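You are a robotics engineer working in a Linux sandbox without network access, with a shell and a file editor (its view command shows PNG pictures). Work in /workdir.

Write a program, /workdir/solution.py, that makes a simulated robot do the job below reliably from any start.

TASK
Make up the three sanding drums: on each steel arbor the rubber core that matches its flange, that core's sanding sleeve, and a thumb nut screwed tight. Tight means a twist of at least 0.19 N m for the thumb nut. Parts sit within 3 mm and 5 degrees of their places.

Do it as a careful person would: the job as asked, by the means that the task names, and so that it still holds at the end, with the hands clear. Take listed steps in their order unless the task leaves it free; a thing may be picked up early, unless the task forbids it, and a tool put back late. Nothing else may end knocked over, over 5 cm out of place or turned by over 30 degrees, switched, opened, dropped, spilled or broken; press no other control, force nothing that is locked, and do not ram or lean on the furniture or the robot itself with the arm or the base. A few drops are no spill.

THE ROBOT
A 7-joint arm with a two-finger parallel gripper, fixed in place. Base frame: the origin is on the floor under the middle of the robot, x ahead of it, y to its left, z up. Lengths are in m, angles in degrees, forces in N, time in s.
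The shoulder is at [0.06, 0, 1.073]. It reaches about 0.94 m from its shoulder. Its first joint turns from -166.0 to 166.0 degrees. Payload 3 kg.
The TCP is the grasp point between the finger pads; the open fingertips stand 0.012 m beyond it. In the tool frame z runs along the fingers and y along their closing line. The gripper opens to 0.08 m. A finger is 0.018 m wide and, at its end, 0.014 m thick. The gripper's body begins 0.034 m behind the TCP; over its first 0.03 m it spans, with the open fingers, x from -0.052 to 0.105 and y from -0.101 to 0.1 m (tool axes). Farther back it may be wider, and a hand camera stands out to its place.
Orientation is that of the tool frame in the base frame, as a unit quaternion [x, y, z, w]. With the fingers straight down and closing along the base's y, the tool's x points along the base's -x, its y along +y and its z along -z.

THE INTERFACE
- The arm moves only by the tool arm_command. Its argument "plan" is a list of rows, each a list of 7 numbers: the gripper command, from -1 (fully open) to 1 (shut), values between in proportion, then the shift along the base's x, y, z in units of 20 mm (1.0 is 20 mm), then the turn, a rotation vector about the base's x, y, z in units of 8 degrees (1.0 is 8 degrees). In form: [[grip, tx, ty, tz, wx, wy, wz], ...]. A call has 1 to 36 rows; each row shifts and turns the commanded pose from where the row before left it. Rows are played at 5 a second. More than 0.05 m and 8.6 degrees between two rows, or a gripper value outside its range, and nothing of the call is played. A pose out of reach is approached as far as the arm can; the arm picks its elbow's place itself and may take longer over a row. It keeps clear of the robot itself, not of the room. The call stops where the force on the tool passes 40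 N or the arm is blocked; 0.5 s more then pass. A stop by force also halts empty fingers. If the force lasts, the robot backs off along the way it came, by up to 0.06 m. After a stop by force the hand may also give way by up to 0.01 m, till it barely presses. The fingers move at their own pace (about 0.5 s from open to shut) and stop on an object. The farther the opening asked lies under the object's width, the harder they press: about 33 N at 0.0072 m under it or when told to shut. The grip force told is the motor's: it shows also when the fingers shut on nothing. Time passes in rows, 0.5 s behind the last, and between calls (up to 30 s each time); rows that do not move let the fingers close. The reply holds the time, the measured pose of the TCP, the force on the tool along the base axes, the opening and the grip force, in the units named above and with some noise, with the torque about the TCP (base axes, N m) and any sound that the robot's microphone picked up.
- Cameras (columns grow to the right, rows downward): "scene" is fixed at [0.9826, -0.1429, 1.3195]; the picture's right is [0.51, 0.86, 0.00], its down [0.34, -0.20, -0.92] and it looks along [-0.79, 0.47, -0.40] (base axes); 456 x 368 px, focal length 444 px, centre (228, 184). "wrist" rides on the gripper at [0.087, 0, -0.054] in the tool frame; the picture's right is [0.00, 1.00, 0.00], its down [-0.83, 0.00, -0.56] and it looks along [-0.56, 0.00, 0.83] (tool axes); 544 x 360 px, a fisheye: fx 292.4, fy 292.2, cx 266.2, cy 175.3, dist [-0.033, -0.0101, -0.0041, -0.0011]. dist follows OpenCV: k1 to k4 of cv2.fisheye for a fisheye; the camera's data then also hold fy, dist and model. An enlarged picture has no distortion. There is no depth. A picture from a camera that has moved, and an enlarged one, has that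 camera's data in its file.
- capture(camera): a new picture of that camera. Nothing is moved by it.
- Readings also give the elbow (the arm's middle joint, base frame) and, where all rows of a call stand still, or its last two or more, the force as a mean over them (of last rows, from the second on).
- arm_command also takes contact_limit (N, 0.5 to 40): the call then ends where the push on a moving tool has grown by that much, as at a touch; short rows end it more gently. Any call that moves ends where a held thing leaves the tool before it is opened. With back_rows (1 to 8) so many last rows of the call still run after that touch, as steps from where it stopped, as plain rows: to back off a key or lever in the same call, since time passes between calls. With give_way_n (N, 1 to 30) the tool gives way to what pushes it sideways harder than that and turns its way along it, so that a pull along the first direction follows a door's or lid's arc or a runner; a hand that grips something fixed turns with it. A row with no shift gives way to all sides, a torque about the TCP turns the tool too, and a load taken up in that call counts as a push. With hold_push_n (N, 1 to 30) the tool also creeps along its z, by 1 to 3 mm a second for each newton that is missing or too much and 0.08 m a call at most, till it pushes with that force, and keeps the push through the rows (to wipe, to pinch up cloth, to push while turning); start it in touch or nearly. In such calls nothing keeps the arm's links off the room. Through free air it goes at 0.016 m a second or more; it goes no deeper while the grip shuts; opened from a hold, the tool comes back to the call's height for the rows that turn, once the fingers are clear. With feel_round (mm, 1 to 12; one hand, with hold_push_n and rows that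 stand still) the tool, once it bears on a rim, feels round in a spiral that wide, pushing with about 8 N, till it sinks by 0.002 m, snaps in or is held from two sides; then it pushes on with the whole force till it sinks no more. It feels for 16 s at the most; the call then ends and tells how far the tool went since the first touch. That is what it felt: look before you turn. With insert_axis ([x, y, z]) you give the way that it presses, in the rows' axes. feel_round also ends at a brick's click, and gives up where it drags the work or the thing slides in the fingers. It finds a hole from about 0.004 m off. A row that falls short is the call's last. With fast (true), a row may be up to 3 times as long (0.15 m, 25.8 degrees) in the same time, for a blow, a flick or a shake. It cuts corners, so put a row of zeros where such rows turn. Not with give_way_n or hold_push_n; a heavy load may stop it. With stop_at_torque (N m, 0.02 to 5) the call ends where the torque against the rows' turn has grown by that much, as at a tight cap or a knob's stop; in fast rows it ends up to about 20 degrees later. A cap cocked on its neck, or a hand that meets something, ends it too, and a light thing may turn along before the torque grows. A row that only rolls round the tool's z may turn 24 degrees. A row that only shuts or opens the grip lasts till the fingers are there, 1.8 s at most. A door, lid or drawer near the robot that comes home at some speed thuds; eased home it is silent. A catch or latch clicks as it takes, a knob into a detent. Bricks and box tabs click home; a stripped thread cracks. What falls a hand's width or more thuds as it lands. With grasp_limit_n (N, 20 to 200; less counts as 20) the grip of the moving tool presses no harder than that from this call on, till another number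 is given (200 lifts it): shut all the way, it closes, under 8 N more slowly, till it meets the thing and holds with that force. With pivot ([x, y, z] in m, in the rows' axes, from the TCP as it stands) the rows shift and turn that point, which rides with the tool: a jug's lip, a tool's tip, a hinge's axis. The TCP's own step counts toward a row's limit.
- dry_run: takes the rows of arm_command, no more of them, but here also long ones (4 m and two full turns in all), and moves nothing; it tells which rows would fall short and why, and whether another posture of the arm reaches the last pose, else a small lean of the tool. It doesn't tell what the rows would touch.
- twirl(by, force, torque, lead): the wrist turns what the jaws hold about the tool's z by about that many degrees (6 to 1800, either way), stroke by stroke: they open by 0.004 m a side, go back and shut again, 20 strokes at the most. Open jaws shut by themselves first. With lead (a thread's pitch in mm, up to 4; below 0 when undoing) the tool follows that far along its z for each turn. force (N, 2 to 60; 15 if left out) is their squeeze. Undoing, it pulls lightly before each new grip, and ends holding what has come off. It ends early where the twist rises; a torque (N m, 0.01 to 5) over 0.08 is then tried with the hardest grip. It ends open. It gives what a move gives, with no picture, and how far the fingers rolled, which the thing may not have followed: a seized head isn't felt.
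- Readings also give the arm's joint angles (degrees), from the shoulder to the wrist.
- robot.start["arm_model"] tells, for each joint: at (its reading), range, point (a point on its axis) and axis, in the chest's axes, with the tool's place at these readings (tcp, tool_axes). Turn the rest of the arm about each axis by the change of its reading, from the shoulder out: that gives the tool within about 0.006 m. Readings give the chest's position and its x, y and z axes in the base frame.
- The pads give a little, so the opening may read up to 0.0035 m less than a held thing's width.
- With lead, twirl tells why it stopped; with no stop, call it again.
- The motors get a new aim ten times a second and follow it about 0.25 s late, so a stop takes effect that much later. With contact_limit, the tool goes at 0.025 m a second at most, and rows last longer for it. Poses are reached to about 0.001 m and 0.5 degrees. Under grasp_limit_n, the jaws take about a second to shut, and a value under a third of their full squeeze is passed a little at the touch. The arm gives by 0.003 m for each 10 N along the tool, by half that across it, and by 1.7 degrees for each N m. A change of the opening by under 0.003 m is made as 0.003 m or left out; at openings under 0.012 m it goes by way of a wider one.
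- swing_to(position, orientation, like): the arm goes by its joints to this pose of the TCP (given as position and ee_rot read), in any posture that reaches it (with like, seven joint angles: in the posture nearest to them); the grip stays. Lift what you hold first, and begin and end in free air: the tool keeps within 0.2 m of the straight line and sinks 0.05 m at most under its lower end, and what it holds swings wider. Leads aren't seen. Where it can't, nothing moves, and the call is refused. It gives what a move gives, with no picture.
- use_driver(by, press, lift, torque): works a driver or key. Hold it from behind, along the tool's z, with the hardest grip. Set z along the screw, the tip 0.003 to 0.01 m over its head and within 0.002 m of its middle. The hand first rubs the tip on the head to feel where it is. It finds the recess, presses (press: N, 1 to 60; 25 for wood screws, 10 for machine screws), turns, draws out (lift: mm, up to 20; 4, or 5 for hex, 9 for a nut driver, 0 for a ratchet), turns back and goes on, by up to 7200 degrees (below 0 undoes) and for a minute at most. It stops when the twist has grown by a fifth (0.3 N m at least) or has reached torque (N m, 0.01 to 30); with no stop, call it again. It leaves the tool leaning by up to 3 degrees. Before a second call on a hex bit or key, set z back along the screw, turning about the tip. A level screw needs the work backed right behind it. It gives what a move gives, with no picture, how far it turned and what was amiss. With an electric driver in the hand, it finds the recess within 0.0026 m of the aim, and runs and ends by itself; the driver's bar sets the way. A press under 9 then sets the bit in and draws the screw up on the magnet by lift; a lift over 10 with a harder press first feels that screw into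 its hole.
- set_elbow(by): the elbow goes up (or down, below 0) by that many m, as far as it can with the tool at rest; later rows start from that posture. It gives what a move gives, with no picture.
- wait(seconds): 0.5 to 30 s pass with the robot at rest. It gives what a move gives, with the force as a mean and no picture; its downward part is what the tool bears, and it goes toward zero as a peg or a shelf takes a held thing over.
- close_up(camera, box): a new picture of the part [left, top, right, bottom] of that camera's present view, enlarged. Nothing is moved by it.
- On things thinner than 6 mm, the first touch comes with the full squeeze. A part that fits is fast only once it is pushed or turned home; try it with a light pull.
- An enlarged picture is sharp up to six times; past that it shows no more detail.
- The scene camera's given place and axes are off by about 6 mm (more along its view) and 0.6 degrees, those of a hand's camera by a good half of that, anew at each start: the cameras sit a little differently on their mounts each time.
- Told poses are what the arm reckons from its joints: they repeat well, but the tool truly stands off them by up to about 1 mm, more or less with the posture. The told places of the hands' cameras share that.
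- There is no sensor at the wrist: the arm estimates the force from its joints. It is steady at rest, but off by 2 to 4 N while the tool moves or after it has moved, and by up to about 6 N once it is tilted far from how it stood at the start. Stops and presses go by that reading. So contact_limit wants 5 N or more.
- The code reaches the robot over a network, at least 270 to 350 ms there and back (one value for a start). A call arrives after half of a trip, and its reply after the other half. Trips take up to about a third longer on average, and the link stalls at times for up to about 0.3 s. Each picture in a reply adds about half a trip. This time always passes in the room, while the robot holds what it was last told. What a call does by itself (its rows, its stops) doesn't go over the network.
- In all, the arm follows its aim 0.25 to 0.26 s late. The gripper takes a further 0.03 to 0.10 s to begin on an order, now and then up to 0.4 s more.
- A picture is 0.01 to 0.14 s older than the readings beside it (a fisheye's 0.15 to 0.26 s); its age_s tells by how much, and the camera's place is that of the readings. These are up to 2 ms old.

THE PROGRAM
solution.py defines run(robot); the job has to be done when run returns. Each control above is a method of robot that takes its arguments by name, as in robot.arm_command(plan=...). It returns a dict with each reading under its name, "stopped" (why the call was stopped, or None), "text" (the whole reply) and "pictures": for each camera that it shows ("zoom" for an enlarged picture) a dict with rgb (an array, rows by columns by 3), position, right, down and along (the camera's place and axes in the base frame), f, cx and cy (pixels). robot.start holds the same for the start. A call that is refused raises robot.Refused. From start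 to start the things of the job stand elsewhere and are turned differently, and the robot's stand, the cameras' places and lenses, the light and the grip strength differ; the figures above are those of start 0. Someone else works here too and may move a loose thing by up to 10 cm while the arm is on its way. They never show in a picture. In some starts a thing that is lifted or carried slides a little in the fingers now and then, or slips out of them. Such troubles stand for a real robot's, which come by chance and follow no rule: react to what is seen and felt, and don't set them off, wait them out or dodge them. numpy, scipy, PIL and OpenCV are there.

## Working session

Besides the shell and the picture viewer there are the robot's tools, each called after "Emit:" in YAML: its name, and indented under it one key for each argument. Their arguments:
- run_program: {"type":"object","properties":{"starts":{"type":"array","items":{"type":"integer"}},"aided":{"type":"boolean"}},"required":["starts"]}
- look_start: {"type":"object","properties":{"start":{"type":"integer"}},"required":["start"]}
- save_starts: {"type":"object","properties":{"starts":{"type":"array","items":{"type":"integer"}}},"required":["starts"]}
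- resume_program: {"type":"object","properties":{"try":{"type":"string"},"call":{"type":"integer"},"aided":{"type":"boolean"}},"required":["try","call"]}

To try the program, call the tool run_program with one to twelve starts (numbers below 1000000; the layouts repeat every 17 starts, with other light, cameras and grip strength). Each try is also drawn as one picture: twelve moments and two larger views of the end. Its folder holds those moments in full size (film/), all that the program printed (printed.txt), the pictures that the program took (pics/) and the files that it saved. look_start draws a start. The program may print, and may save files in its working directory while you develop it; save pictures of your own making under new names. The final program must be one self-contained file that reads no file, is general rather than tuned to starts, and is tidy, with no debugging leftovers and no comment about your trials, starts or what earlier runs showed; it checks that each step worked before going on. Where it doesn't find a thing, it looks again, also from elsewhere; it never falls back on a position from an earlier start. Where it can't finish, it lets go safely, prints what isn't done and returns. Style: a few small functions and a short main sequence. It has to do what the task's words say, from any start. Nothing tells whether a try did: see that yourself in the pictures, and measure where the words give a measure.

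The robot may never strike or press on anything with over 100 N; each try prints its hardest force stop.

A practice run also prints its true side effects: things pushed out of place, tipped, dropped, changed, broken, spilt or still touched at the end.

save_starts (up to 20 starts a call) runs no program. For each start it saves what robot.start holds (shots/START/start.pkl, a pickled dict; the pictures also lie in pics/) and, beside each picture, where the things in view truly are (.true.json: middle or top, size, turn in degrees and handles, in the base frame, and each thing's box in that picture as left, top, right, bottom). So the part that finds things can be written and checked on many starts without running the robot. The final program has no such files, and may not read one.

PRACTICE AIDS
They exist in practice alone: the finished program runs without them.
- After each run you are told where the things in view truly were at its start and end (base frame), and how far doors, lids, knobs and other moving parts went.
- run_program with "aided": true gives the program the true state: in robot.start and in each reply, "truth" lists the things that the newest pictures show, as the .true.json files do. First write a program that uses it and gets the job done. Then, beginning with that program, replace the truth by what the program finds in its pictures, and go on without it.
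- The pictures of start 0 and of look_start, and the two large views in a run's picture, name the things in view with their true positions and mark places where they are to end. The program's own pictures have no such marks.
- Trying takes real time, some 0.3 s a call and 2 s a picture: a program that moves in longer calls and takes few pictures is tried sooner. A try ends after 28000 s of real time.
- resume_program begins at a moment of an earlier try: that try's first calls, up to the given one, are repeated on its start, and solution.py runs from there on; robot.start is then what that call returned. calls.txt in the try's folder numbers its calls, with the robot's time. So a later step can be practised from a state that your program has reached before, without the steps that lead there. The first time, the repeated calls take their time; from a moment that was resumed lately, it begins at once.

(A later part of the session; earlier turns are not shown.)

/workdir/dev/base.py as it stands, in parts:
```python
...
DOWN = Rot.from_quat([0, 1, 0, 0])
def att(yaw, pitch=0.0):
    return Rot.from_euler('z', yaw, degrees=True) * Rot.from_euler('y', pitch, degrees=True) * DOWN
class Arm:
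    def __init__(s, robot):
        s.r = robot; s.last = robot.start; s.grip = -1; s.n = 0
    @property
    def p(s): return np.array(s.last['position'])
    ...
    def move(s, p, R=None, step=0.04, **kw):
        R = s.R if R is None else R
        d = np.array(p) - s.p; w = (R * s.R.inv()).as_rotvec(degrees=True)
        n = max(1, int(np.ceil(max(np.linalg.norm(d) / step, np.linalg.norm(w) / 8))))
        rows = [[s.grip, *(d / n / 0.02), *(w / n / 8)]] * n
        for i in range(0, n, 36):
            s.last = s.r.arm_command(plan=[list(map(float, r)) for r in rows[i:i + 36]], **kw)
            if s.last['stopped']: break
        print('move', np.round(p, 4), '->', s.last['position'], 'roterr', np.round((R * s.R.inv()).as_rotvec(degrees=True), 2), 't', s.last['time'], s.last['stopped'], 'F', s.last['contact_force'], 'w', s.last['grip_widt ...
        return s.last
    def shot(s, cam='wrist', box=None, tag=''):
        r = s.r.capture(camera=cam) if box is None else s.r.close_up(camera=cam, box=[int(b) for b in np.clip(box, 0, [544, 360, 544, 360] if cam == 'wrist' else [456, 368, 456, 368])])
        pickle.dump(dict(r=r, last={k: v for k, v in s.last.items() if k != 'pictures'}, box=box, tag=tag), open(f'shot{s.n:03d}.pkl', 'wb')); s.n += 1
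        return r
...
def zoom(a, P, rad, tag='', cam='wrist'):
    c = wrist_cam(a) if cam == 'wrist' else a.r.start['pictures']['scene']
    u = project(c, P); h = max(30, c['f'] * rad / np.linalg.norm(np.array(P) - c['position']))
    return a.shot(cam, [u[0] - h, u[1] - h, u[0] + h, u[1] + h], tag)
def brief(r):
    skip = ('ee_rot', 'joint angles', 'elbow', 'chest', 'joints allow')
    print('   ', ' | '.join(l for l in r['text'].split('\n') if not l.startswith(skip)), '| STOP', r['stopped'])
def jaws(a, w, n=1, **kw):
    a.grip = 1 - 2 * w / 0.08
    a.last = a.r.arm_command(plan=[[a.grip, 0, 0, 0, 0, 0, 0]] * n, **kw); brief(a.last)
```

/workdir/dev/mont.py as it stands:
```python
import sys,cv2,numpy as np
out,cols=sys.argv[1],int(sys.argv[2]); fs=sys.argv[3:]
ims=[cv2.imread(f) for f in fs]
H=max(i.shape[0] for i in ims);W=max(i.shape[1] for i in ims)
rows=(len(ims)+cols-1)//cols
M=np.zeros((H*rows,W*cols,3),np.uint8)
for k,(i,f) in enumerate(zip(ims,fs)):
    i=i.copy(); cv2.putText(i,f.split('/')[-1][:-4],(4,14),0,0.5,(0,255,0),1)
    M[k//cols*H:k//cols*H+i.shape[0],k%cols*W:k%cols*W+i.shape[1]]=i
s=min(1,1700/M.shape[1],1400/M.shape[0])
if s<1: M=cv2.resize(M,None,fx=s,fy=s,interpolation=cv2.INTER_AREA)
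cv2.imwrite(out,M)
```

View /tmp/m.png

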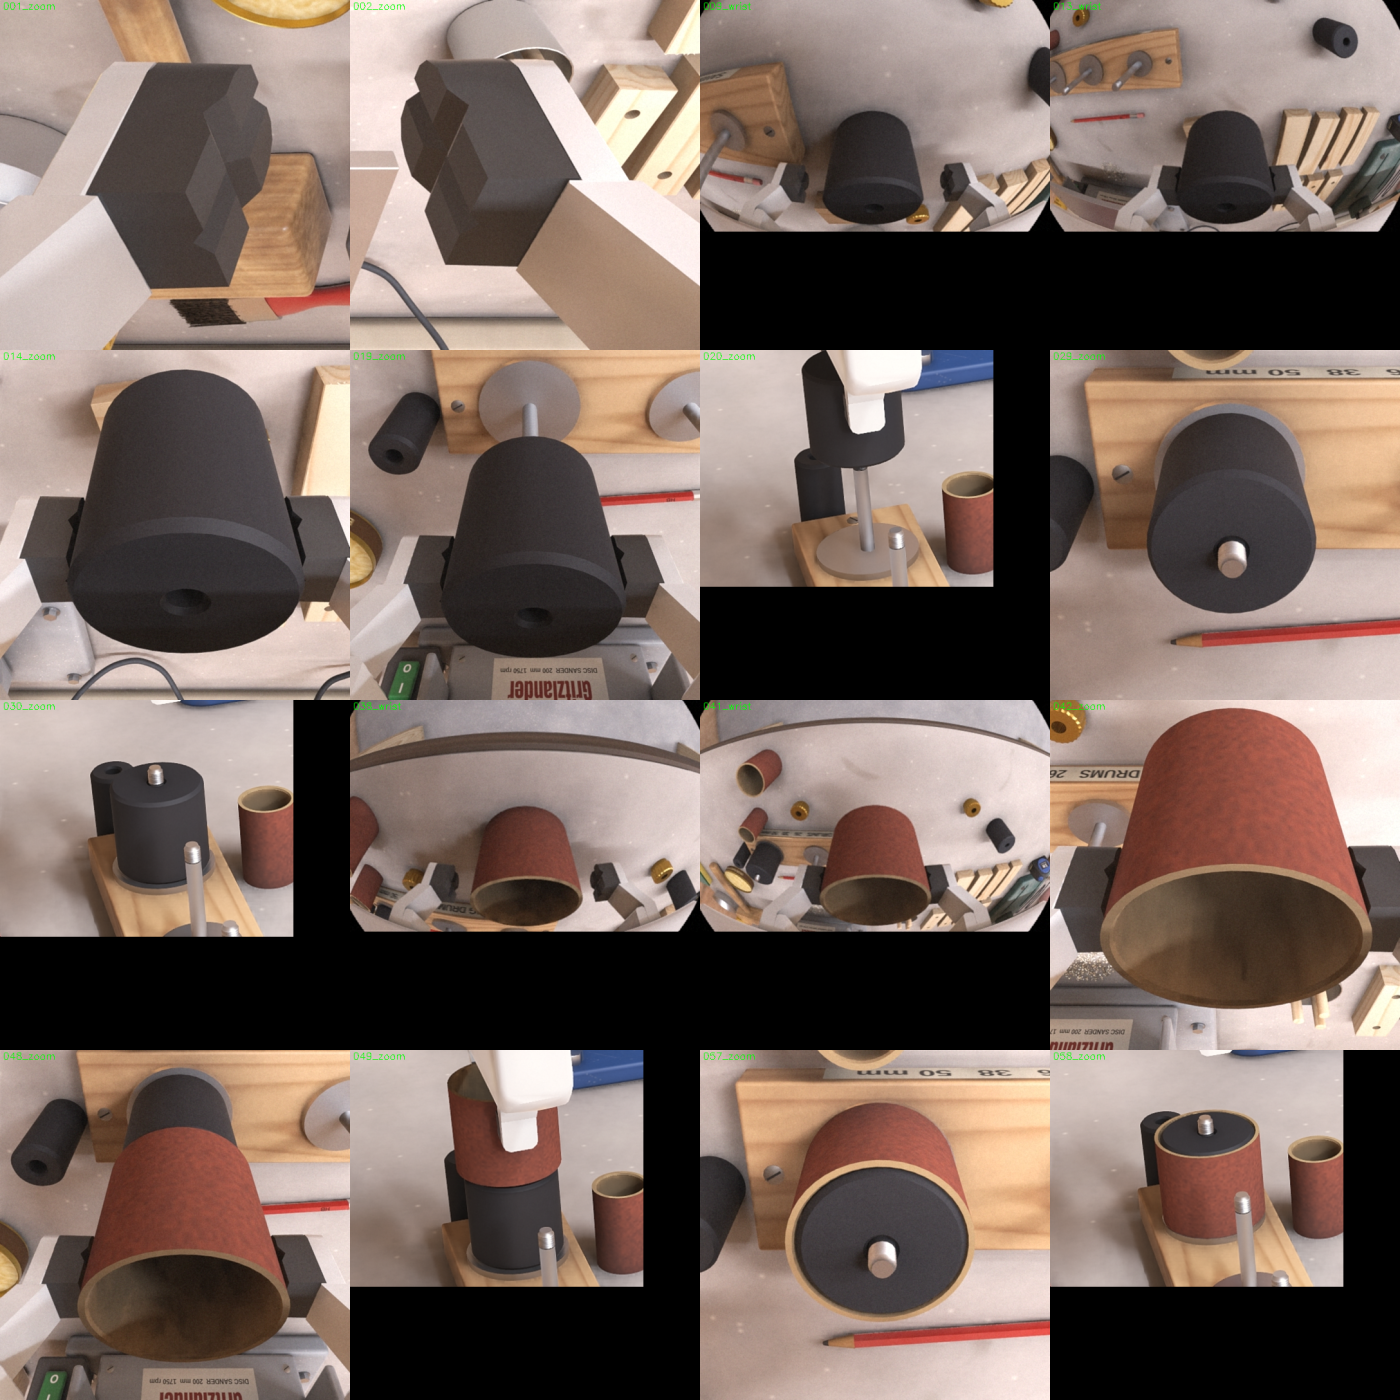

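View /tmp/m2.png

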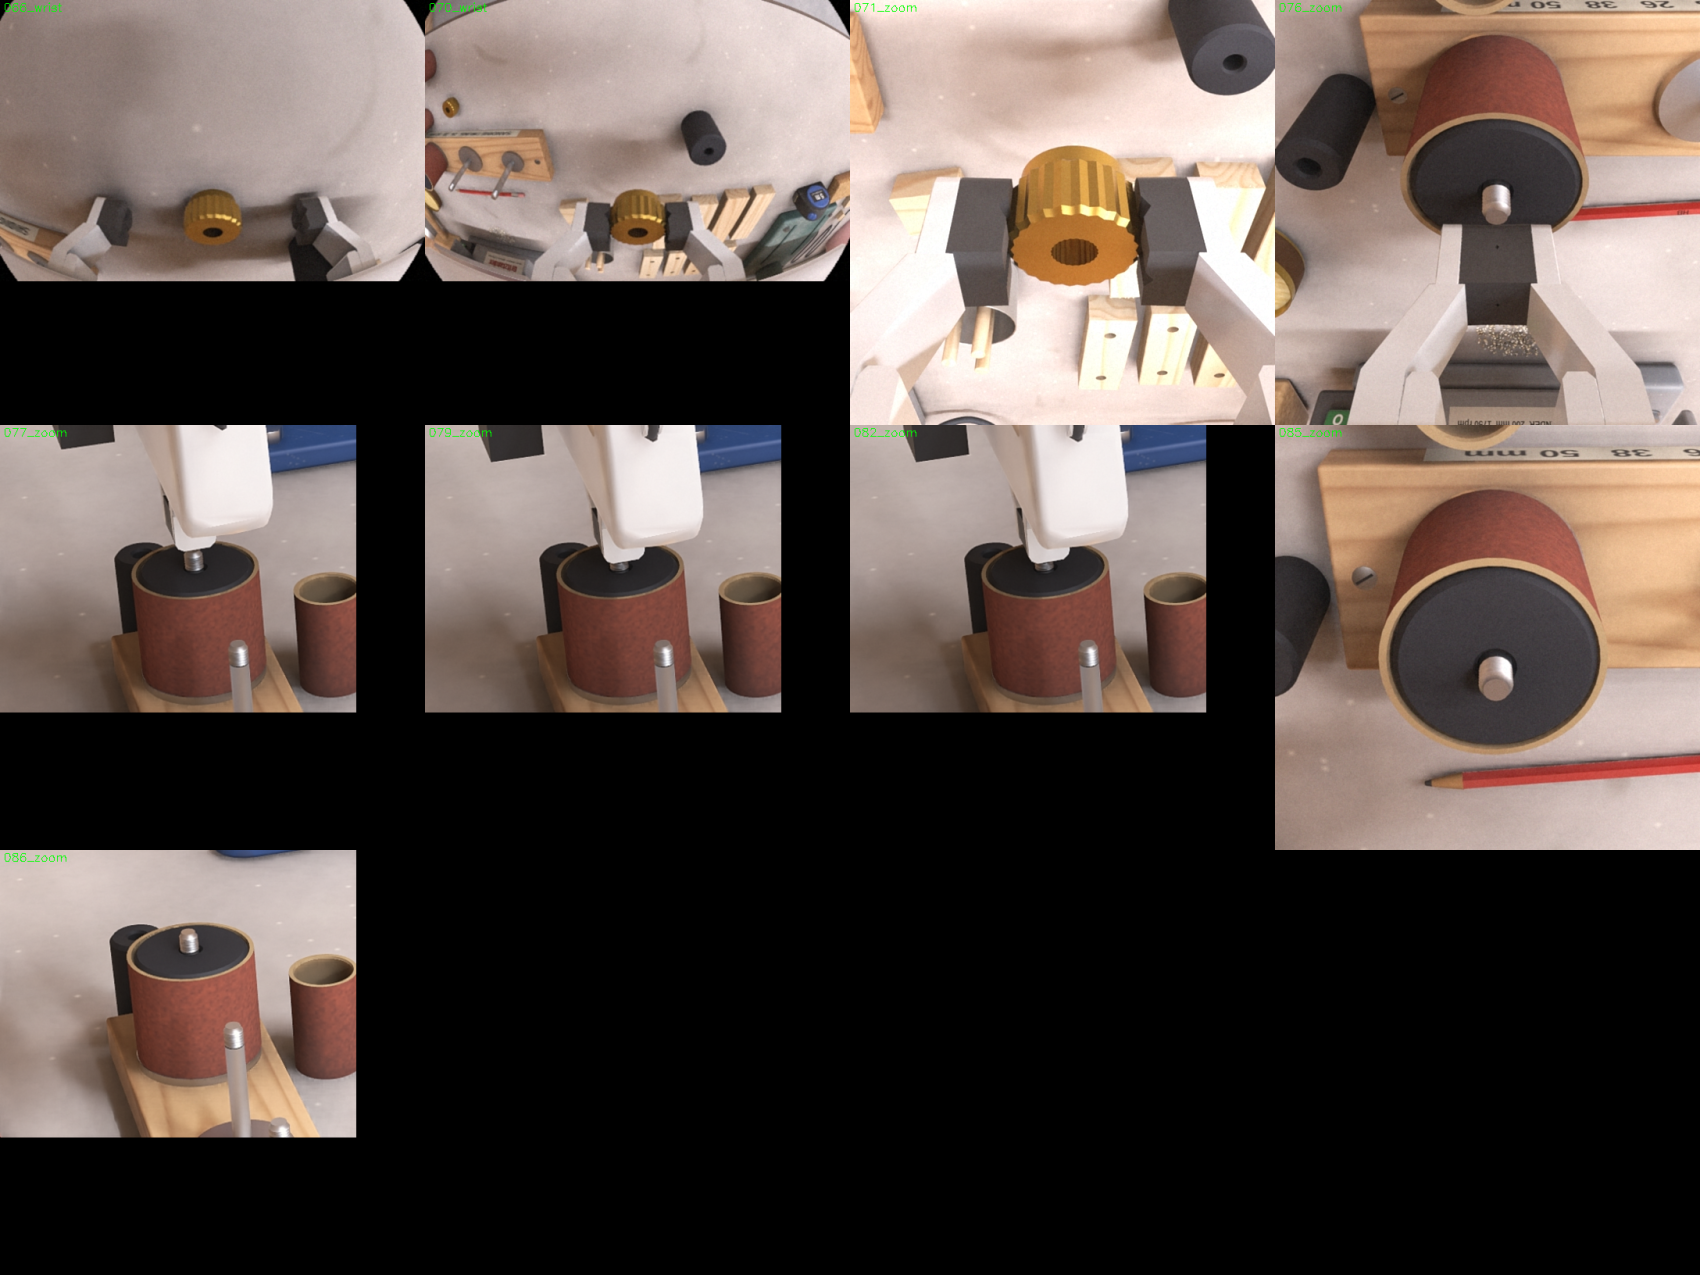

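```bash
cd /workdir; sed -n 44,56p runs/006_start11/calls.txt; python3 - <<'E'
s=open('dev/base.py').read()
s=s.replace("s.grip = -1; s.n = 0","s.grip = -1; s.n = 0; s.cp = s.p; s.cR = s.R")
s=s.replace("R = s.R if R is None else R\n        d = np.array(p) - s.p; w = (R * s.R.inv())","R = s.cR if R is None else R\n        d = np.array(p) - s.cp; w = (R * s.cR.inv())")
s=s.replace("        print('move', np.round","        s.cp, s.cR = np.array(p, float), R\n        if s.last['stopped']:\n            if 'measured' in s.last['stopped']: s.cp, s.cR = s.p, s.R\n            else: s.cp[2] = s.p[2]\n        print('move', np.round")
open('dev/base.py','w').write(s)
E
cat dev/base.py > solution.py; cat >> solution.py <<'E'
def run(robot):
    a = Arm(robot)
    A = np.array([0.6139, 0.0195, 0.884])
    R = att(0)
    for P in ([0.538, 0.094], [0.533, 0.336], [0.744, 0.327]):
        g = 0.016
        jaws(a, 0.05)
        a.move([*P, 1.0], R); a.move([*P, 0.93], R)
        a.move([*P, 0.86 + g], R, step=0.01)
        jaws(a, 0, grasp_limit_n=200)
        if a.move([*P, 1.0], R)['stopped']: continue
        a.shot(box=[216, 240, 316, 340])
        if a.move([*A[:2], 1.0], R)['stopped']: continue
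        a.move(A + [0, 0, 0.058 + g + 0.004], R, step=0.01)
        a.shot(box=[206, 200, 326, 330]); zoom(a, A + [0, 0, 0.06], 0.04, cam='scene')
        brief(a.move(A + [0, 0, 0.048 + g], R, step=0.001, contact_limit=6))
        zoom(a, A + [0, 0, 0.06], 0.04, cam='scene'); a.shot(box=[206, 200, 326, 330])
        for i in range(8):
            a.last = robot.twirl(by=360, force=15, torque=0.3, lead=1.25); brief(a.last); print(a.last['joint angles'])
            zoom(a, A + [0, 0, 0.06], 0.04, cam='scene'); a.shot(box=[206, 200, 326, 330])
            if a.last['stopped']: break
        print({k: v for k, v in a.last.items() if k not in ('text', 'truth')})
        a.cp, a.cR = a.p, a.R
        jaws(a, 0.05)
        a.move([*A[:2], 1.02]); a.move([*A[:2], 1.02], R)
        zoom(a, A + [0, 0, 0.04], 0.05); zoom(a, A + [0, 0, 0.04], 0.06, cam='scene')
        break
E
```

```text
44 60.5 s arm_command
45 62.2 s arm_command
46 63.6 s arm_command
47 64.0 s close_up
48 64.5 s close_up
49 67.3 s arm_command
50 68.6 s arm_command
51 69.7 s arm_command
52 70.8 s arm_command
53 72.9 s arm_command
54 73.3 s capture
55 76.8 s arm_command
56 78.4 s arm_command
```

Emit:
resume_program:
  try: "006_start11"
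  call: 48
  aided: true

```text
start 11: the program crashed; ended at 81 s after 10 calls; force stops 0; side effects: drum nut2 is still touched; picture: runs/007_start11/film.png
truly, at the start (base frame, m): small drum core middle [0.627, -0.049, 0.885], turned 57.0 degrees; small sanding sleeve middle [0.553, 0.014, 0.884], turned 13.0 degrees; medium drum core middle [0.576, 0.405, 0.885], turned 168.0 degrees; medium sanding sleeve middle [0.471, 0.056, 0.884], turned 170.0 degrees; large drum core middle [0.637, 0.279, 0.885], turned 124.0 degrees; large sanding sleeve middle [0.489, 0.195, 0.884], turned -178.0 degrees; thumb nut middle [0.533, 0.336, 0.868], turned 26.0 degrees; thumb nut middle [0.744, 0.327, 0.868], turned -157.0 degrees; thumb nut middle [0.538, 0.094, 0.868], turned -65.0 degrees; pencil middle [0.705, 0.08, 0.864], turned -85.0 degrees; vice jaw middle [0.434, -0.3, 0.93], slid to 0.0 (shut 0.0, open 0.08); open wax tin middle [0.75, -0.15, 0.871], turned -90.0 degrees; pine offcut middle [0.72, 0.25, 0.87], turned -80.0 degrees; vice screw bar middle [0.359, -0.3, 0.906], turned to 0.0 degrees (shut 0.0, open 200.0); sanding disc middle [0.926, 0.04, 0.99], turned to 0.0 degrees (shut 0.0, open 360.0)
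truly, at the end (base frame, m): small drum core middle [0.627, -0.049, 0.885], turned 57.0 degrees; small sanding sleeve middle [0.553, 0.014, 0.884], turned 13.0 degrees; medium drum core middle [0.576, 0.405, 0.885], turned 168.0 degrees; medium sanding sleeve middle [0.471, 0.056, 0.884], turned 170.0 degrees; large drum core middle [0.613, 0.02, 0.909], turned 124.0 degrees; large sanding sleeve middle [0.614, 0.019, 0.908], turned -178.0 degrees; thumb nut middle [0.533, 0.336, 0.868], turned 26.0 degrees; thumb nut middle [0.744, 0.327, 0.868], turned -157.0 degrees; thumb nut middle [0.615, 0.02, 0.954], turned -76.0 degrees; pencil middle [0.705, 0.08, 0.864], turned -85.0 degrees; open wax tin middle [0.75, -0.15, 0.871], turned -90.0 degrees; pine offcut middle [0.72, 0.25, 0.87], turned -80.0 degrees; dowel pin middle [0.82, 0.256, 0.894], turned -90.0 degrees; dowel pin middle [0.808, 0.277, 0.894], turned -90.0 degrees; dowel tin middle [0.82, 0.27, 0.88], turned -90.0 degrees; dowel pin middle [0.832, 0.277, 0.894], turned -90.0 degrees
truly, parts that move: vice jaw slides from 0 (shut) to 80 (open) mm: 0 at the start, 0 to 0 on the way, 0 at the end; vice screw bar turns from 0 (shut) to 200 (open) degrees: 0 at the start, 0 to 0 on the way, 0 at the end; sanding disc turns from 0 (shut) to 360 (open) degrees: 0 at the start, 0 to 0 on the way, 0 at the end
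    time: 66.8 | position: [0.6135, 0.0198, 1.0162] | contact_force: [-0.6, -1.5, 0.1] | mean force: [-0.74, -1.53, 0.3] | wrist_torque: [0.14, -0.17, 0.1] | grip_width: 0.05 | finger_force: 0.1 | STOP None
move [0.538 0.094 1.   ] -> [0.538, 0.0947, 1.0] roterr [0.11 0.11 0.  ] t 68.4 None F [-1.0, -0.8, 0.0] w 0.05 0.0 []
move [0.538 0.094 0.93 ] -> [0.539, 0.0943, 0.9311] roterr [0. 0. 0.] t 69.7 None F [0.2, -0.5, 1.5] w 0.05 0.1 []
move [0.538 0.094 0.876] -> [0.5383, 0.0942, 0.876] roterr [0. 0. 0.] t 71.7 None F [-0.3, -0.6, 0.1] w 0.05 0.1 []
    time: 73.5 | position: [0.5384, 0.0939, 0.8756] | contact_force: [-0.8, -0.6, 0.2] | mean force: [-0.65, -0.53, 0.15] | wrist_torque: [0.01, -0.06, 0.1] | grip_width: 0.0241 | finger_force: 37.5 | STOP None
move [0.538 0.094 1.   ] -> [0.5385, 0.0943, 1.0002] roterr [0.   0.   0.11] t 75.1 None F [0.0, 0.1, -1.1] w 0.0241 36.9 []
move [0.6139 0.0195 1.    ] -> [0.6147, 0.02, 1.0] roterr [0.   0.   0.11] t 77.9 None F [-0.2, 1.1, 0.3] w 0.0237 35.6 []
move [0.6139 0.0195 0.962 ] -> [0.615, 0.0197, 0.9619] roterr [0.   0.   0.11] t 80.3 None F [0.8, -0.6, -0.4] w 0.0237 35.6 []
Traceback (most recent call last):
  File "solution.py", line 70, in run
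    a.shot(box=[206, 200, 326, 330]); zoom(a, A + [0, 0, 0.06], 0.04, cam='scene')
                                      ~~~~^^^^^^^^^^^^^^^^^^^^^^^^^^^^^^^^^^^^^^^^
  File "solution.py", line 47, in zoom
    c = wrist_cam(a) if cam == 'wrist' else a.r.start['pictures']['scene']
                                            ~~~~~~~~~~~~~~~~~~~~~^^^^^^^^^
KeyError: 'scene'
```

```bash
cd /workdir; d=$(ls -d runs/* | tail -1); head -c 3500 $d/printed.txt; python3 dev/mont.py /tmp/m.png 5 $(ls $d/pics/*zoom.png | sed -n '1,20p')
```

```text
    time: 66.8 | position: [0.6135, 0.0198, 1.0162] | contact_force: [-0.6, -1.5, 0.1] | mean force: [-0.74, -1.53, 0.3] | wrist_torque: [0.14, -0.17, 0.1] | grip_width: 0.05 | finger_force: 0.1 | STOP None
move [0.538 0.094 1.   ] -> [0.538, 0.0947, 1.0] roterr [0.11 0.11 0.  ] t 68.4 None F [-1.0, -0.8, 0.0] w 0.05 0.0 []
move [0.538 0.094 0.93 ] -> [0.539, 0.0943, 0.9311] roterr [0. 0. 0.] t 69.7 None F [0.2, -0.5, 1.5] w 0.05 0.1 []
move [0.538 0.094 0.876] -> [0.5383, 0.0942, 0.876] roterr [0. 0. 0.] t 71.7 None F [-0.3, -0.6, 0.1] w 0.05 0.1 []
    time: 73.5 | position: [0.5384, 0.0939, 0.8756] | contact_force: [-0.8, -0.6, 0.2] | mean force: [-0.65, -0.53, 0.15] | wrist_torque: [0.01, -0.06, 0.1] | grip_width: 0.0241 | finger_force: 37.5 | STOP None
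move [0.538 0.094 1.   ] -> [0.5385, 0.0943, 1.0002] roterr [0.   0.   0.11] t 75.1 None F [0.0, 0.1, -1.1] w 0.0241 36.9 []
move [0.6139 0.0195 1.    ] -> [0.6147, 0.02, 1.0] roterr [0.   0.   0.11] t 77.9 None F [-0.2, 1.1, 0.3] w 0.0237 35.6 []
move [0.6139 0.0195 0.962 ] -> [0.615, 0.0197, 0.9619] roterr [0.   0.   0.11] t 80.3 None F [0.8, -0.6, -0.4] w 0.0237 35.6 []
Traceback (most recent call last):
  File "solution.py", line 70, in run
    a.shot(box=[206, 200, 326, 330]); zoom(a, A + [0, 0, 0.06], 0.04, cam='scene')
                                      ~~~~^^^^^^^^^^^^^^^^^^^^^^^^^^^^^^^^^^^^^^^^
  File "solution.py", line 47, in zoom
    c = wrist_cam(a) if cam == 'wrist' else a.r.start['pictures']['scene']
                                            ~~~~~~~~~~~~~~~~~~~~~^^^^^^^^^
KeyError: 'scene'
```

View /tmp/m.png

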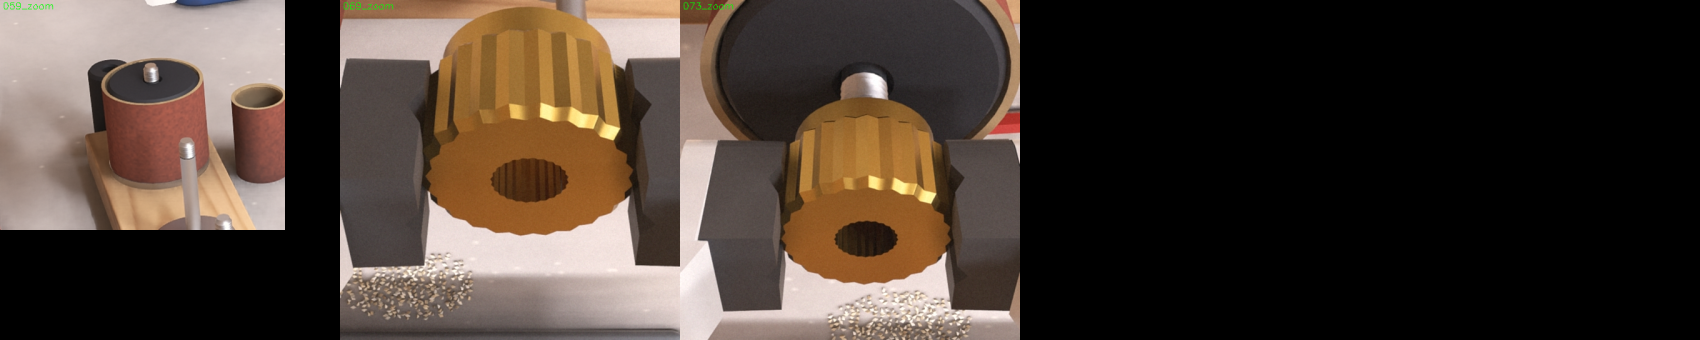

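```bash
cd /workdir; python3 - <<'E'
for f in ('dev/base.py','solution.py'):
    s=open(f).read()
    s=s.replace("s.cp = s.p; s.cR = s.R\n","s.cp = s.p; s.cR = s.R\n        for c in ('scene', 'wrist'):\n            if c not in robot.start['pictures']: robot.start['pictures'][c] = robot.capture(camera=c)['pictures'][c]\n",1)
    open(f,'w').write(s)
E
```

```text
(no output)
```

Emit:
resume_program:
  try: "006_start11"
  call: 48
  aided: true

```text
start 11: the program ran to its end; ended at 328 s after 45 calls; force stops 0; side effects: none; picture: runs/008_start11/film.png
truly, at the start (base frame, m): small drum core middle [0.627, -0.049, 0.885], turned 57.0 degrees; small sanding sleeve middle [0.553, 0.014, 0.884], turned 13.0 degrees; medium drum core middle [0.576, 0.405, 0.885], turned 168.0 degrees; medium sanding sleeve middle [0.471, 0.056, 0.884], turned 170.0 degrees; large drum core middle [0.637, 0.279, 0.885], turned 124.0 degrees; large sanding sleeve middle [0.489, 0.195, 0.884], turned -178.0 degrees; thumb nut middle [0.533, 0.336, 0.868], turned 26.0 degrees; thumb nut middle [0.744, 0.327, 0.868], turned -157.0 degrees; thumb nut middle [0.538, 0.094, 0.868], turned -65.0 degrees; pencil middle [0.705, 0.08, 0.864], turned -85.0 degrees; vice jaw middle [0.434, -0.3, 0.93], slid to 0.0 (shut 0.0, open 0.08); open wax tin middle [0.75, -0.15, 0.871], turned -90.0 degrees; pine offcut middle [0.72, 0.25, 0.87], turned -80.0 degrees; vice screw bar middle [0.359, -0.3, 0.906], turned to 0.0 degrees (shut 0.0, open 200.0); sanding disc middle [0.926, 0.04, 0.99], turned to 0.0 degrees (shut 0.0, open 360.0)
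truly, at the end (base frame, m): small drum core middle [0.627, -0.049, 0.885], turned 57.0 degrees; small sanding sleeve middle [0.553, 0.014, 0.884], turned 13.0 degrees; medium drum core middle [0.576, 0.405, 0.885], turned 168.0 degrees; medium sanding sleeve middle [0.471, 0.056, 0.884], turned 170.0 degrees; large drum core middle [0.613, 0.02, 0.909], turned 124.0 degrees; large sanding sleeve middle [0.614, 0.019, 0.908], turned -178.0 degrees; thumb nut middle [0.533, 0.336, 0.868], turned 26.0 degrees; thumb nut middle [0.744, 0.327, 0.868], turned -157.0 degrees; thumb nut middle [0.614, 0.02, 0.942], turned -90.0 degrees; pencil middle [0.705, 0.08, 0.864], turned -85.0 degrees; open wax tin middle [0.75, -0.15, 0.871], turned -90.0 degrees; pine offcut middle [0.72, 0.25, 0.87], turned -80.0 degrees; sander switch middle [0.895, -0.1, 0.915], turned to -10.0 degrees (shut -10.0, open 10.0); dowel pin middle [0.82, 0.256, 0.894], turned -90.0 degrees; dowel pin middle [0.808, 0.277, 0.894], turned -90.0 degrees; dowel tin middle [0.82, 0.27, 0.88], turned -90.0 degrees
truly, parts that move: vice jaw slides from 0 (shut) to 80 (open) mm: 0 at the start, 0 to 0 on the way, 0 at the end; vice screw bar turns from 0 (shut) to 200 (open) degrees: 0 at the start, 0 to 0 on the way, 0 at the end; sanding disc turns from 0 (shut) to 360 (open) degrees: 0 at the start, 0 to 0 on the way, 0 at the end; sander switch turns from -10 (shut) to 10 (open) degrees: -10 at the start, -10 to -10 on the way, -10 at the end
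-0.5, 0.4] | mean force: [-0.07, -0.64, 0.52] | wrist_torque: [0.07, 0.14, 0.09] | grip_width: 0.0379 | finger_force: 0.1 | fingers rolled: 360.0 | strokes: 4 | STOP None
[0.8, 9.5, 0.9, 125.4, 1.4, 44.3, 2.6]
    time: 230.6 | position: [0.6138, 0.0195, 0.9518] | contact_force: [-1.1, -1.1, 0.6] | mean force: [-0.86, -0.98, 0.58] | wrist_torque: [0.07, -0.08, -0.04] | grip_width: 0.0379 | finger_force: 0.0 | fingers rolled: 360.0 | strokes: 4 | STOP None
[1.0, 9.5, 0.8, 125.6, 1.0, 44.0, 3.1]
    time: 260.1 | position: [0.6138, 0.0197, 0.9507] | contact_force: [-0.1, -1.0, 1.5] | mean force: [-0.17, -0.85, 1.4] | wrist_torque: [0.04, 0.1, -0.01] | grip_width: 0.0379 | finger_force: 0.0 | fingers rolled: 360.0 | strokes: 4 | STOP None
[1.0, 9.5, 0.8, 125.9, 1.3, 43.5, 3.0]
    time: 293.6 | position: [0.614, 0.0198, 0.9505] | contact_force: [-0.5, -0.3, 0.6] | mean force: [-0.43, -0.32, 0.8] | wrist_torque: [0.01, 0.11, 0.09] | grip_width: 0.0375 | finger_force: 0.1 | fingers rolled: 360.0 | strokes: 4 | STOP None
[1.2, 9.5, 0.7, 125.8, 0.8, 43.6, 3.8]
    time: 320.9 | position: [0.6141, 0.0199, 0.9502] | contact_force: [-0.1, -0.8, 1.2] | mean force: [-0.22, -0.9, 1.27] | wrist_torque: [0.16, 0.07, 0.06] | grip_width: 0.0388 | finger_force: 0.1 | fingers rolled: 128.0 | strokes: 4 | stopped: the twist at the wrist rose to the torque asked for | STOP the twist at the wrist rose to the torque asked for
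[-2.6, 9.5, 4.5, 126.1, 0.0, 43.0, -42.9]
{'stopped': 'the twist at the wrist rose to the torque asked for', 'time': 320.9, 'position': [0.6141, 0.0199, 0.9502], 'ee_rot': [-0.381, 0.924, 0.002, 0.014], 'contact_force': [-0.1, -0.8, 1.2], 'mean force': [-0.22, -0.9, 1.27], 'wrist_torque': [0.16, 0.07, 0.06], 'grip_width': 0.0388, 'finger_force': 0.1, 'joint angles': [-2.6, 9.5, 4.5, 126.1, 0.0, 43.0, -42.9], 'elbow': [0.1932, -0.0002, 1.371], 'chest position': [0.0, -0.0001, 1.0729], 'chest axes': [[1.0, 0.0, 0.0], [0.0, 1.0, 0.0], [0.0, 0.0, 1.0]], 'fingers rolled': 128.0, 'strokes': 4, 'pictures': {}}
    time: 323.0 | position: [0.6141, 0.0199, 0.9502] | contact_force: [0.0, -0.8, 1.2] | mean force: [-0.11, -0.87, 1.26] | wrist_torque: [0.15, 0.08, 0.06] | grip_width: 0.0498 | finger_force: 0.1 | STOP None
move [0.6139 0.0195 1.02  ] -> [0.6141, 0.0197, 1.0197] roterr [0. 0. 0.] t 324.2 None F [0.8, -0.8, -0.1] w 0.0498 0.1 []
move [0.6139 0.0195 1.02  ] -> [0.6141, 0.0194, 1.0202] roterr [0.11 0.23 0.46] t 326.3 None F [-0.7, -0.2, 0.3] w 0.0498 0.0 []
```

```bash
cd /workdir; d=$(ls -d runs/* | tail -1); sed -n '5,14p' $d/printed.txt; python3 dev/mont.py /tmp/m.png 5 $(ls $d/pics/*zoom.png | sed -n '2,21p')
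```

```text
    time: 74.4 | position: [0.5384, 0.094, 0.8763] | contact_force: [0.1, 0.3, 0.9] | mean force: [0.13, 0.35, 0.86] | wrist_torque: [-0.1, -0.02, 0.17] | grip_width: 0.0241 | finger_force: 37.4 | STOP None
move [0.538 0.094 1.   ] -> [0.5381, 0.0941, 1.0007] roterr [0.   0.   0.11] t 76.1 None F [-0.5, 0.0, -0.6] w 0.0241 36.6 []
move [0.6139 0.0195 1.    ] -> [0.6147, 0.0198, 0.9998] roterr [0.   0.   0.11] t 78.2 None F [-0.6, -1.6, -0.1] w 0.0241 36.5 []
move [0.6139 0.0195 0.962 ] -> [0.6147, 0.0196, 0.9625] roterr [0.   0.11 0.  ] t 79.8 None F [0.2, -0.4, 0.8] w 0.0241 36.6 []
move [0.6139 0.0195 0.948 ] -> [0.6144, 0.0197, 0.9576] roterr [0.11 0.   0.  ] t 83.7 stopped in row 10: the force on the tool changed by as much as was asked; the commanded pose now lies on the row's line, as far along as the tool got F [-0.2, 0.3, 1.5] w 0.0241 36.8 []
    time: 83.7 | position: [0.6144, 0.0197, 0.9576] | contact_force: [-0.2, 0.3, 1.5] | wrist_torque: [0.02, 0.1, 0.04] | grip_width: 0.0241 | finger_force: 36.8 | stopped in row 10: the force on the tool changed by as much as was asked; the commanded pose now lies on the row's line, as far along as the tool got | STOP stopped in row 10: the force on the tool changed by as much as was asked; the commanded pose now lies on the row's line, as far along as the tool got
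    time: 112.6 | position: [0.6139, 0.0198, 0.9572] | contact_force: [-0.3, 0.2, 0.3] | mean force: [-0.41, 0.19, 0.29] | wrist_torque: [-0.1, -0.07, 0.05] | grip_width: 0.0384 | finger_force: 0.0 | fingers rolled: 360.0 | strokes: 4 | STOP None
[0.3, 9.2, 1.7, 124.9, 0.3, 45.6, 2.1]
    time: 142.1 | position: [0.614, 0.0198, 0.9557] | contact_force: [0.4, 0.9, -0.3] | mean force: [0.36, 0.84, -0.41] | wrist_torque: [-0.1, 0.1, 0.06] | grip_width: 0.0384 | finger_force: 0.1 | fingers rolled: 360.0 | strokes: 4 | STOP None
[0.7, 9.1, 1.2, 125.4, 0.4, 44.6, 2.2]
```

View /tmp/m.png

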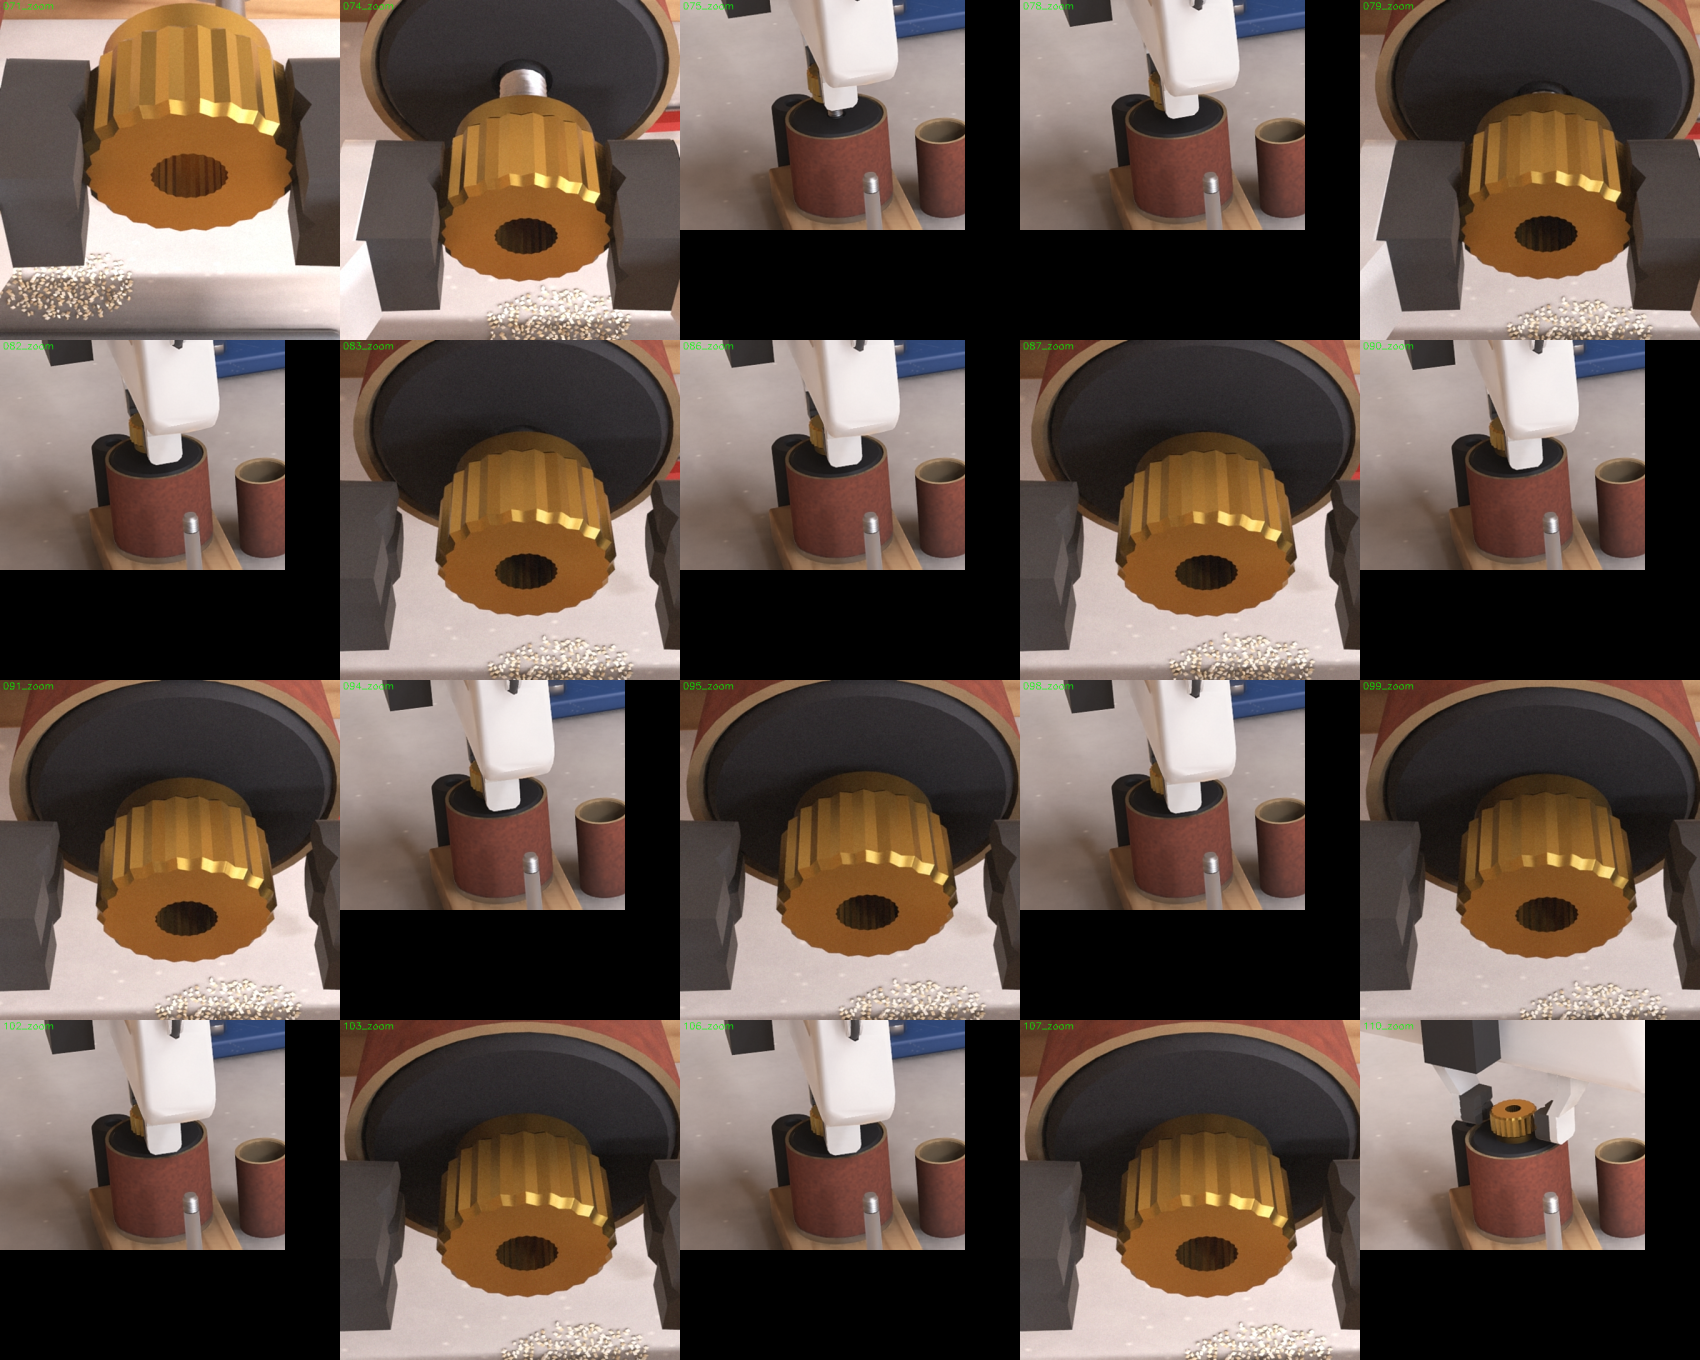

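```bash
cd /workdir; grep twirl runs/008_start11/calls.txt; grep -o "position: [^|]*" runs/008_start11/printed.txt; cat dev/base.py > solution.py; cat >> solution.py <<'E'
def run(robot):
    a = Arm(robot)
    def tq(n=6):
        T = [robot.wait(seconds=0.5) for i in range(n)]
        t = np.array([r['wrist_torque'] for r in T]); a.last = T[-1]
        print('    yaw %.2f z %.4f tz %.3f +- %.3f' % ((a.R * DOWN.inv()).as_rotvec(degrees=True)[2], a.p[2], t[:, 2].mean(), t[:, 2].std()), T[-1]['mean force'], T[-1]['grip_width'], T[-1]['finger_force'])
    a.last = robot.wait(seconds=0.5); a.cp, a.cR = a.p, a.R
    a.grip = 0
    a.move(a.cp, att(90)); tq()
    jaws(a, 0, grasp_limit_n=200); tq()
    for y in range(75, -100, -15):
        r = a.move(a.cp, att(y))
        if 'sound' in r['text'] or 'crack' in r['text']: print(r['text'])
        tq()
        print([(t['centre'], t['yaw']) for t in robot.capture(camera='wrist')['truth'] if t['name'] == 'thumb nut' and t['centre'][2] > 0.9])
    jaws(a, 0.05); tq()
E
```

```text
65 112.6 s twirl
68 142.1 s twirl
71 171.8 s twirl
74 201.2 s twirl
77 230.6 s twirl
80 260.1 s twirl
83 293.6 s twirl
86 320.9 s twirl
position: [0.6135, 0.0198, 1.0163] 
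position: [0.5384, 0.094, 0.8763] 
position: [0.6144, 0.0197, 0.9576] 
position: [0.6139, 0.0198, 0.9572] 
position: [0.614, 0.0198, 0.9557] 
position: [0.6132, 0.0197, 0.954] 
position: [0.6143, 0.0196, 0.953] 
position: [0.6138, 0.0195, 0.9518] 
position: [0.6138, 0.0197, 0.9507] 
position: [0.614, 0.0198, 0.9505] 
position: [0.6141, 0.0199, 0.9502] 
position: [0.6141, 0.0199, 0.9502] 
```

Emit:
resume_program:
  try: "008_start11"
  call: 80
  aided: true

```text
start 11: the program ran to its end; ended at 413 s after 120 calls; force stops 0; side effects: none; picture: runs/009_start11/film.png
truly, at the start (base frame, m): small drum core middle [0.627, -0.049, 0.885], turned 57.0 degrees; small sanding sleeve middle [0.553, 0.014, 0.884], turned 13.0 degrees; medium drum core middle [0.576, 0.405, 0.885], turned 168.0 degrees; medium sanding sleeve middle [0.471, 0.056, 0.884], turned 170.0 degrees; large drum core middle [0.637, 0.279, 0.885], turned 124.0 degrees; large sanding sleeve middle [0.489, 0.195, 0.884], turned -178.0 degrees; thumb nut middle [0.533, 0.336, 0.868], turned 26.0 degrees; thumb nut middle [0.744, 0.327, 0.868], turned -157.0 degrees; thumb nut middle [0.538, 0.094, 0.868], turned -65.0 degrees; pencil middle [0.705, 0.08, 0.864], turned -85.0 degrees; vice jaw middle [0.434, -0.3, 0.93], slid to 0.0 (shut 0.0, open 0.08); open wax tin middle [0.75, -0.15, 0.871], turned -90.0 degrees; pine offcut middle [0.72, 0.25, 0.87], turned -80.0 degrees; vice screw bar middle [0.359, -0.3, 0.906], turned to 0.0 degrees (shut 0.0, open 200.0); sanding disc middle [0.926, 0.04, 0.99], turned to 0.0 degrees (shut 0.0, open 360.0)
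truly, at the end (base frame, m): small drum core middle [0.627, -0.049, 0.885], turned 57.0 degrees; small sanding sleeve middle [0.553, 0.014, 0.884], turned 13.0 degrees; medium drum core middle [0.576, 0.405, 0.885], turned 168.0 degrees; medium sanding sleeve middle [0.471, 0.056, 0.884], turned 170.0 degrees; large drum core middle [0.613, 0.02, 0.909], turned 124.0 degrees; large sanding sleeve middle [0.614, 0.019, 0.908], turned -178.0 degrees; thumb nut middle [0.533, 0.336, 0.868], turned 26.0 degrees; thumb nut middle [0.744, 0.327, 0.868], turned -157.0 degrees; thumb nut middle [0.614, 0.02, 0.942], turned -93.0 degrees; pencil middle [0.705, 0.08, 0.864], turned -85.0 degrees; open wax tin middle [0.75, -0.15, 0.871], turned -90.0 degrees; pine offcut middle [0.72, 0.25, 0.87], turned -80.0 degrees; sander switch middle [0.895, -0.1, 0.915], turned to -10.0 degrees (shut -10.0, open 10.0); dowel pin middle [0.82, 0.256, 0.894], turned -90.0 degrees; dowel pin middle [0.808, 0.277, 0.894], turned -90.0 degrees; dowel tin middle [0.82, 0.27, 0.88], turned -90.0 degrees
truly, parts that move: vice jaw slides from 0 (shut) to 80 (open) mm: 0 at the start, 0 to 0 on the way, 0 at the end; vice screw bar turns from 0 (shut) to 200 (open) degrees: 0 at the start, 0 to 0 on the way, 0 at the end; sanding disc turns from 0 (shut) to 360 (open) degrees: 0 at the start, 0 to 0 on the way, 0 at the end; sander switch turns from -10 (shut) to 10 (open) degrees: -10 at the start, -10 to -10 on the way, -10 at the end
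.088 +- 0.108 [-1.43, -1.44, 0.59] 0.0237 36.9
[([0.614, 0.02, 0.942], -93.0)]
move [0.6136 0.0195 0.9507] -> [0.6145, 0.0199, 0.9505] roterr [-0.06  0.22 -0.6 ] t 314.5 None F [0.3, -1.6, 0.8] w 0.0242 36.7 []
    yaw 30.13 z 0.9506 tz 0.025 +- 0.085 [4.12, -0.36, 0.79] 0.0242 37.1
[([0.614, 0.02, 0.942], -93.0)]
move [0.6136 0.0195 0.9507] -> [0.6142, 0.0196, 0.9506] roterr [-0.11 -0.01  0.18] t 324.4 None F [0.9, 0.1, 0.5] w 0.0237 37.5 []
    yaw 14.70 z 0.9506 tz -0.165 +- 0.071 [1.31, 0.35, 0.89] 0.0237 36.8
[([0.614, 0.02, 0.942], -92.0)]
move [0.6136 0.0195 0.9507] -> [0.6142, 0.0196, 0.9506] roterr [ 0.    0.11 -0.34] t 334.3 None F [0.4, 0.3, -0.2] w 0.0242 37.0 []
    yaw 0.11 z 0.9505 tz 0.087 +- 0.106 [-0.06, 0.07, -0.54] 0.0242 36.8
[([0.614, 0.02, 0.942], -92.0)]
move [0.6136 0.0195 0.9507] -> [0.6143, 0.0195, 0.9506] roterr [0.01 0.11 0.06] t 344.4 None F [-0.3, 0.3, -0.8] w 0.0237 36.7 []
    yaw -15.17 z 0.9506 tz -0.218 +- 0.100 [-0.25, 0.2, -0.88] 0.0237 37.4
[([0.614, 0.02, 0.942], -92.0)]
move [0.6136 0.0195 0.9507] -> [0.6139, 0.0197, 0.9505] roterr [ 0.14  0.08 -0.2 ] t 354.4 None F [1.9, 0.1, 0.5] w 0.0242 37.0 []
    yaw -30.13 z 0.9504 tz -0.038 +- 0.103 [-1.92, 0.6, 0.44] 0.0242 36.6
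[([0.614, 0.02, 0.942], -94.0)]
move [0.6136 0.0195 0.9507] -> [0.6143, 0.0194, 0.9505] roterr [0.19 0.17 0.18] t 364.5 None F [0.2, -0.8, 0.8] w 0.0238 36.9 []
    yaw -45.18 z 0.9504 tz -0.190 +- 0.098 [0.03, -1.72, 0.72] 0.0237 36.7
[([0.614, 0.02, 0.942], -93.0)]
move [0.6136 0.0195 0.9507] -> [0.6139, 0.0199, 0.9504] roterr [-0.08  0.31 -0.41] t 374.5 None F [0.5, -0.1, -0.5] w 0.0242 36.7 []
    yaw -59.90 z 0.9502 tz 0.058 +- 0.064 [1.26, 0.02, -0.21] 0.0242 37.2
[([0.614, 0.02, 0.942], -94.0)]
move [0.6136 0.0195 0.9507] -> [0.6139, 0.0198, 0.9506] roterr [0.14 0.18 0.21] t 384.4 None F [0.0, -1.3, 0.1] w 0.0237 37.1 []
    yaw -75.05 z 0.9502 tz -0.085 +- 0.028 [-0.4, -1.32, 0.05] 0.0237 37.6
[([0.614, 0.02, 0.942], -93.0)]
move [0.6136 0.0195 0.9507] -> [0.614, 0.0193, 0.9505] roterr [ 0.16  0.   -0.4 ] t 394.5 None F [-1.6, -1.9, 0.3] w 0.0242 37.0 []
    yaw -90.00 z 0.9504 tz 0.020 +- 0.042 [-0.76, -0.35, 0.78] 0.0242 37.4
[([0.614, 0.02, 0.942], -93.0)]
    time: 404.6 | position: [0.614, 0.0194, 0.9506] | contact_force: [-0.5, -1.0, 0.8] | mean force: [-0.57, -0.53, 0.33] | wrist_torque: [0.01, -0.04, -0.08] | grip_width: 0.0503 | finger_force: 0.1 | STOP None
    yaw -90.00 z 0.9505 tz -0.080 +- 0.000 [-0.49, -0.66, 0.84] 0.0503 0.0
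```

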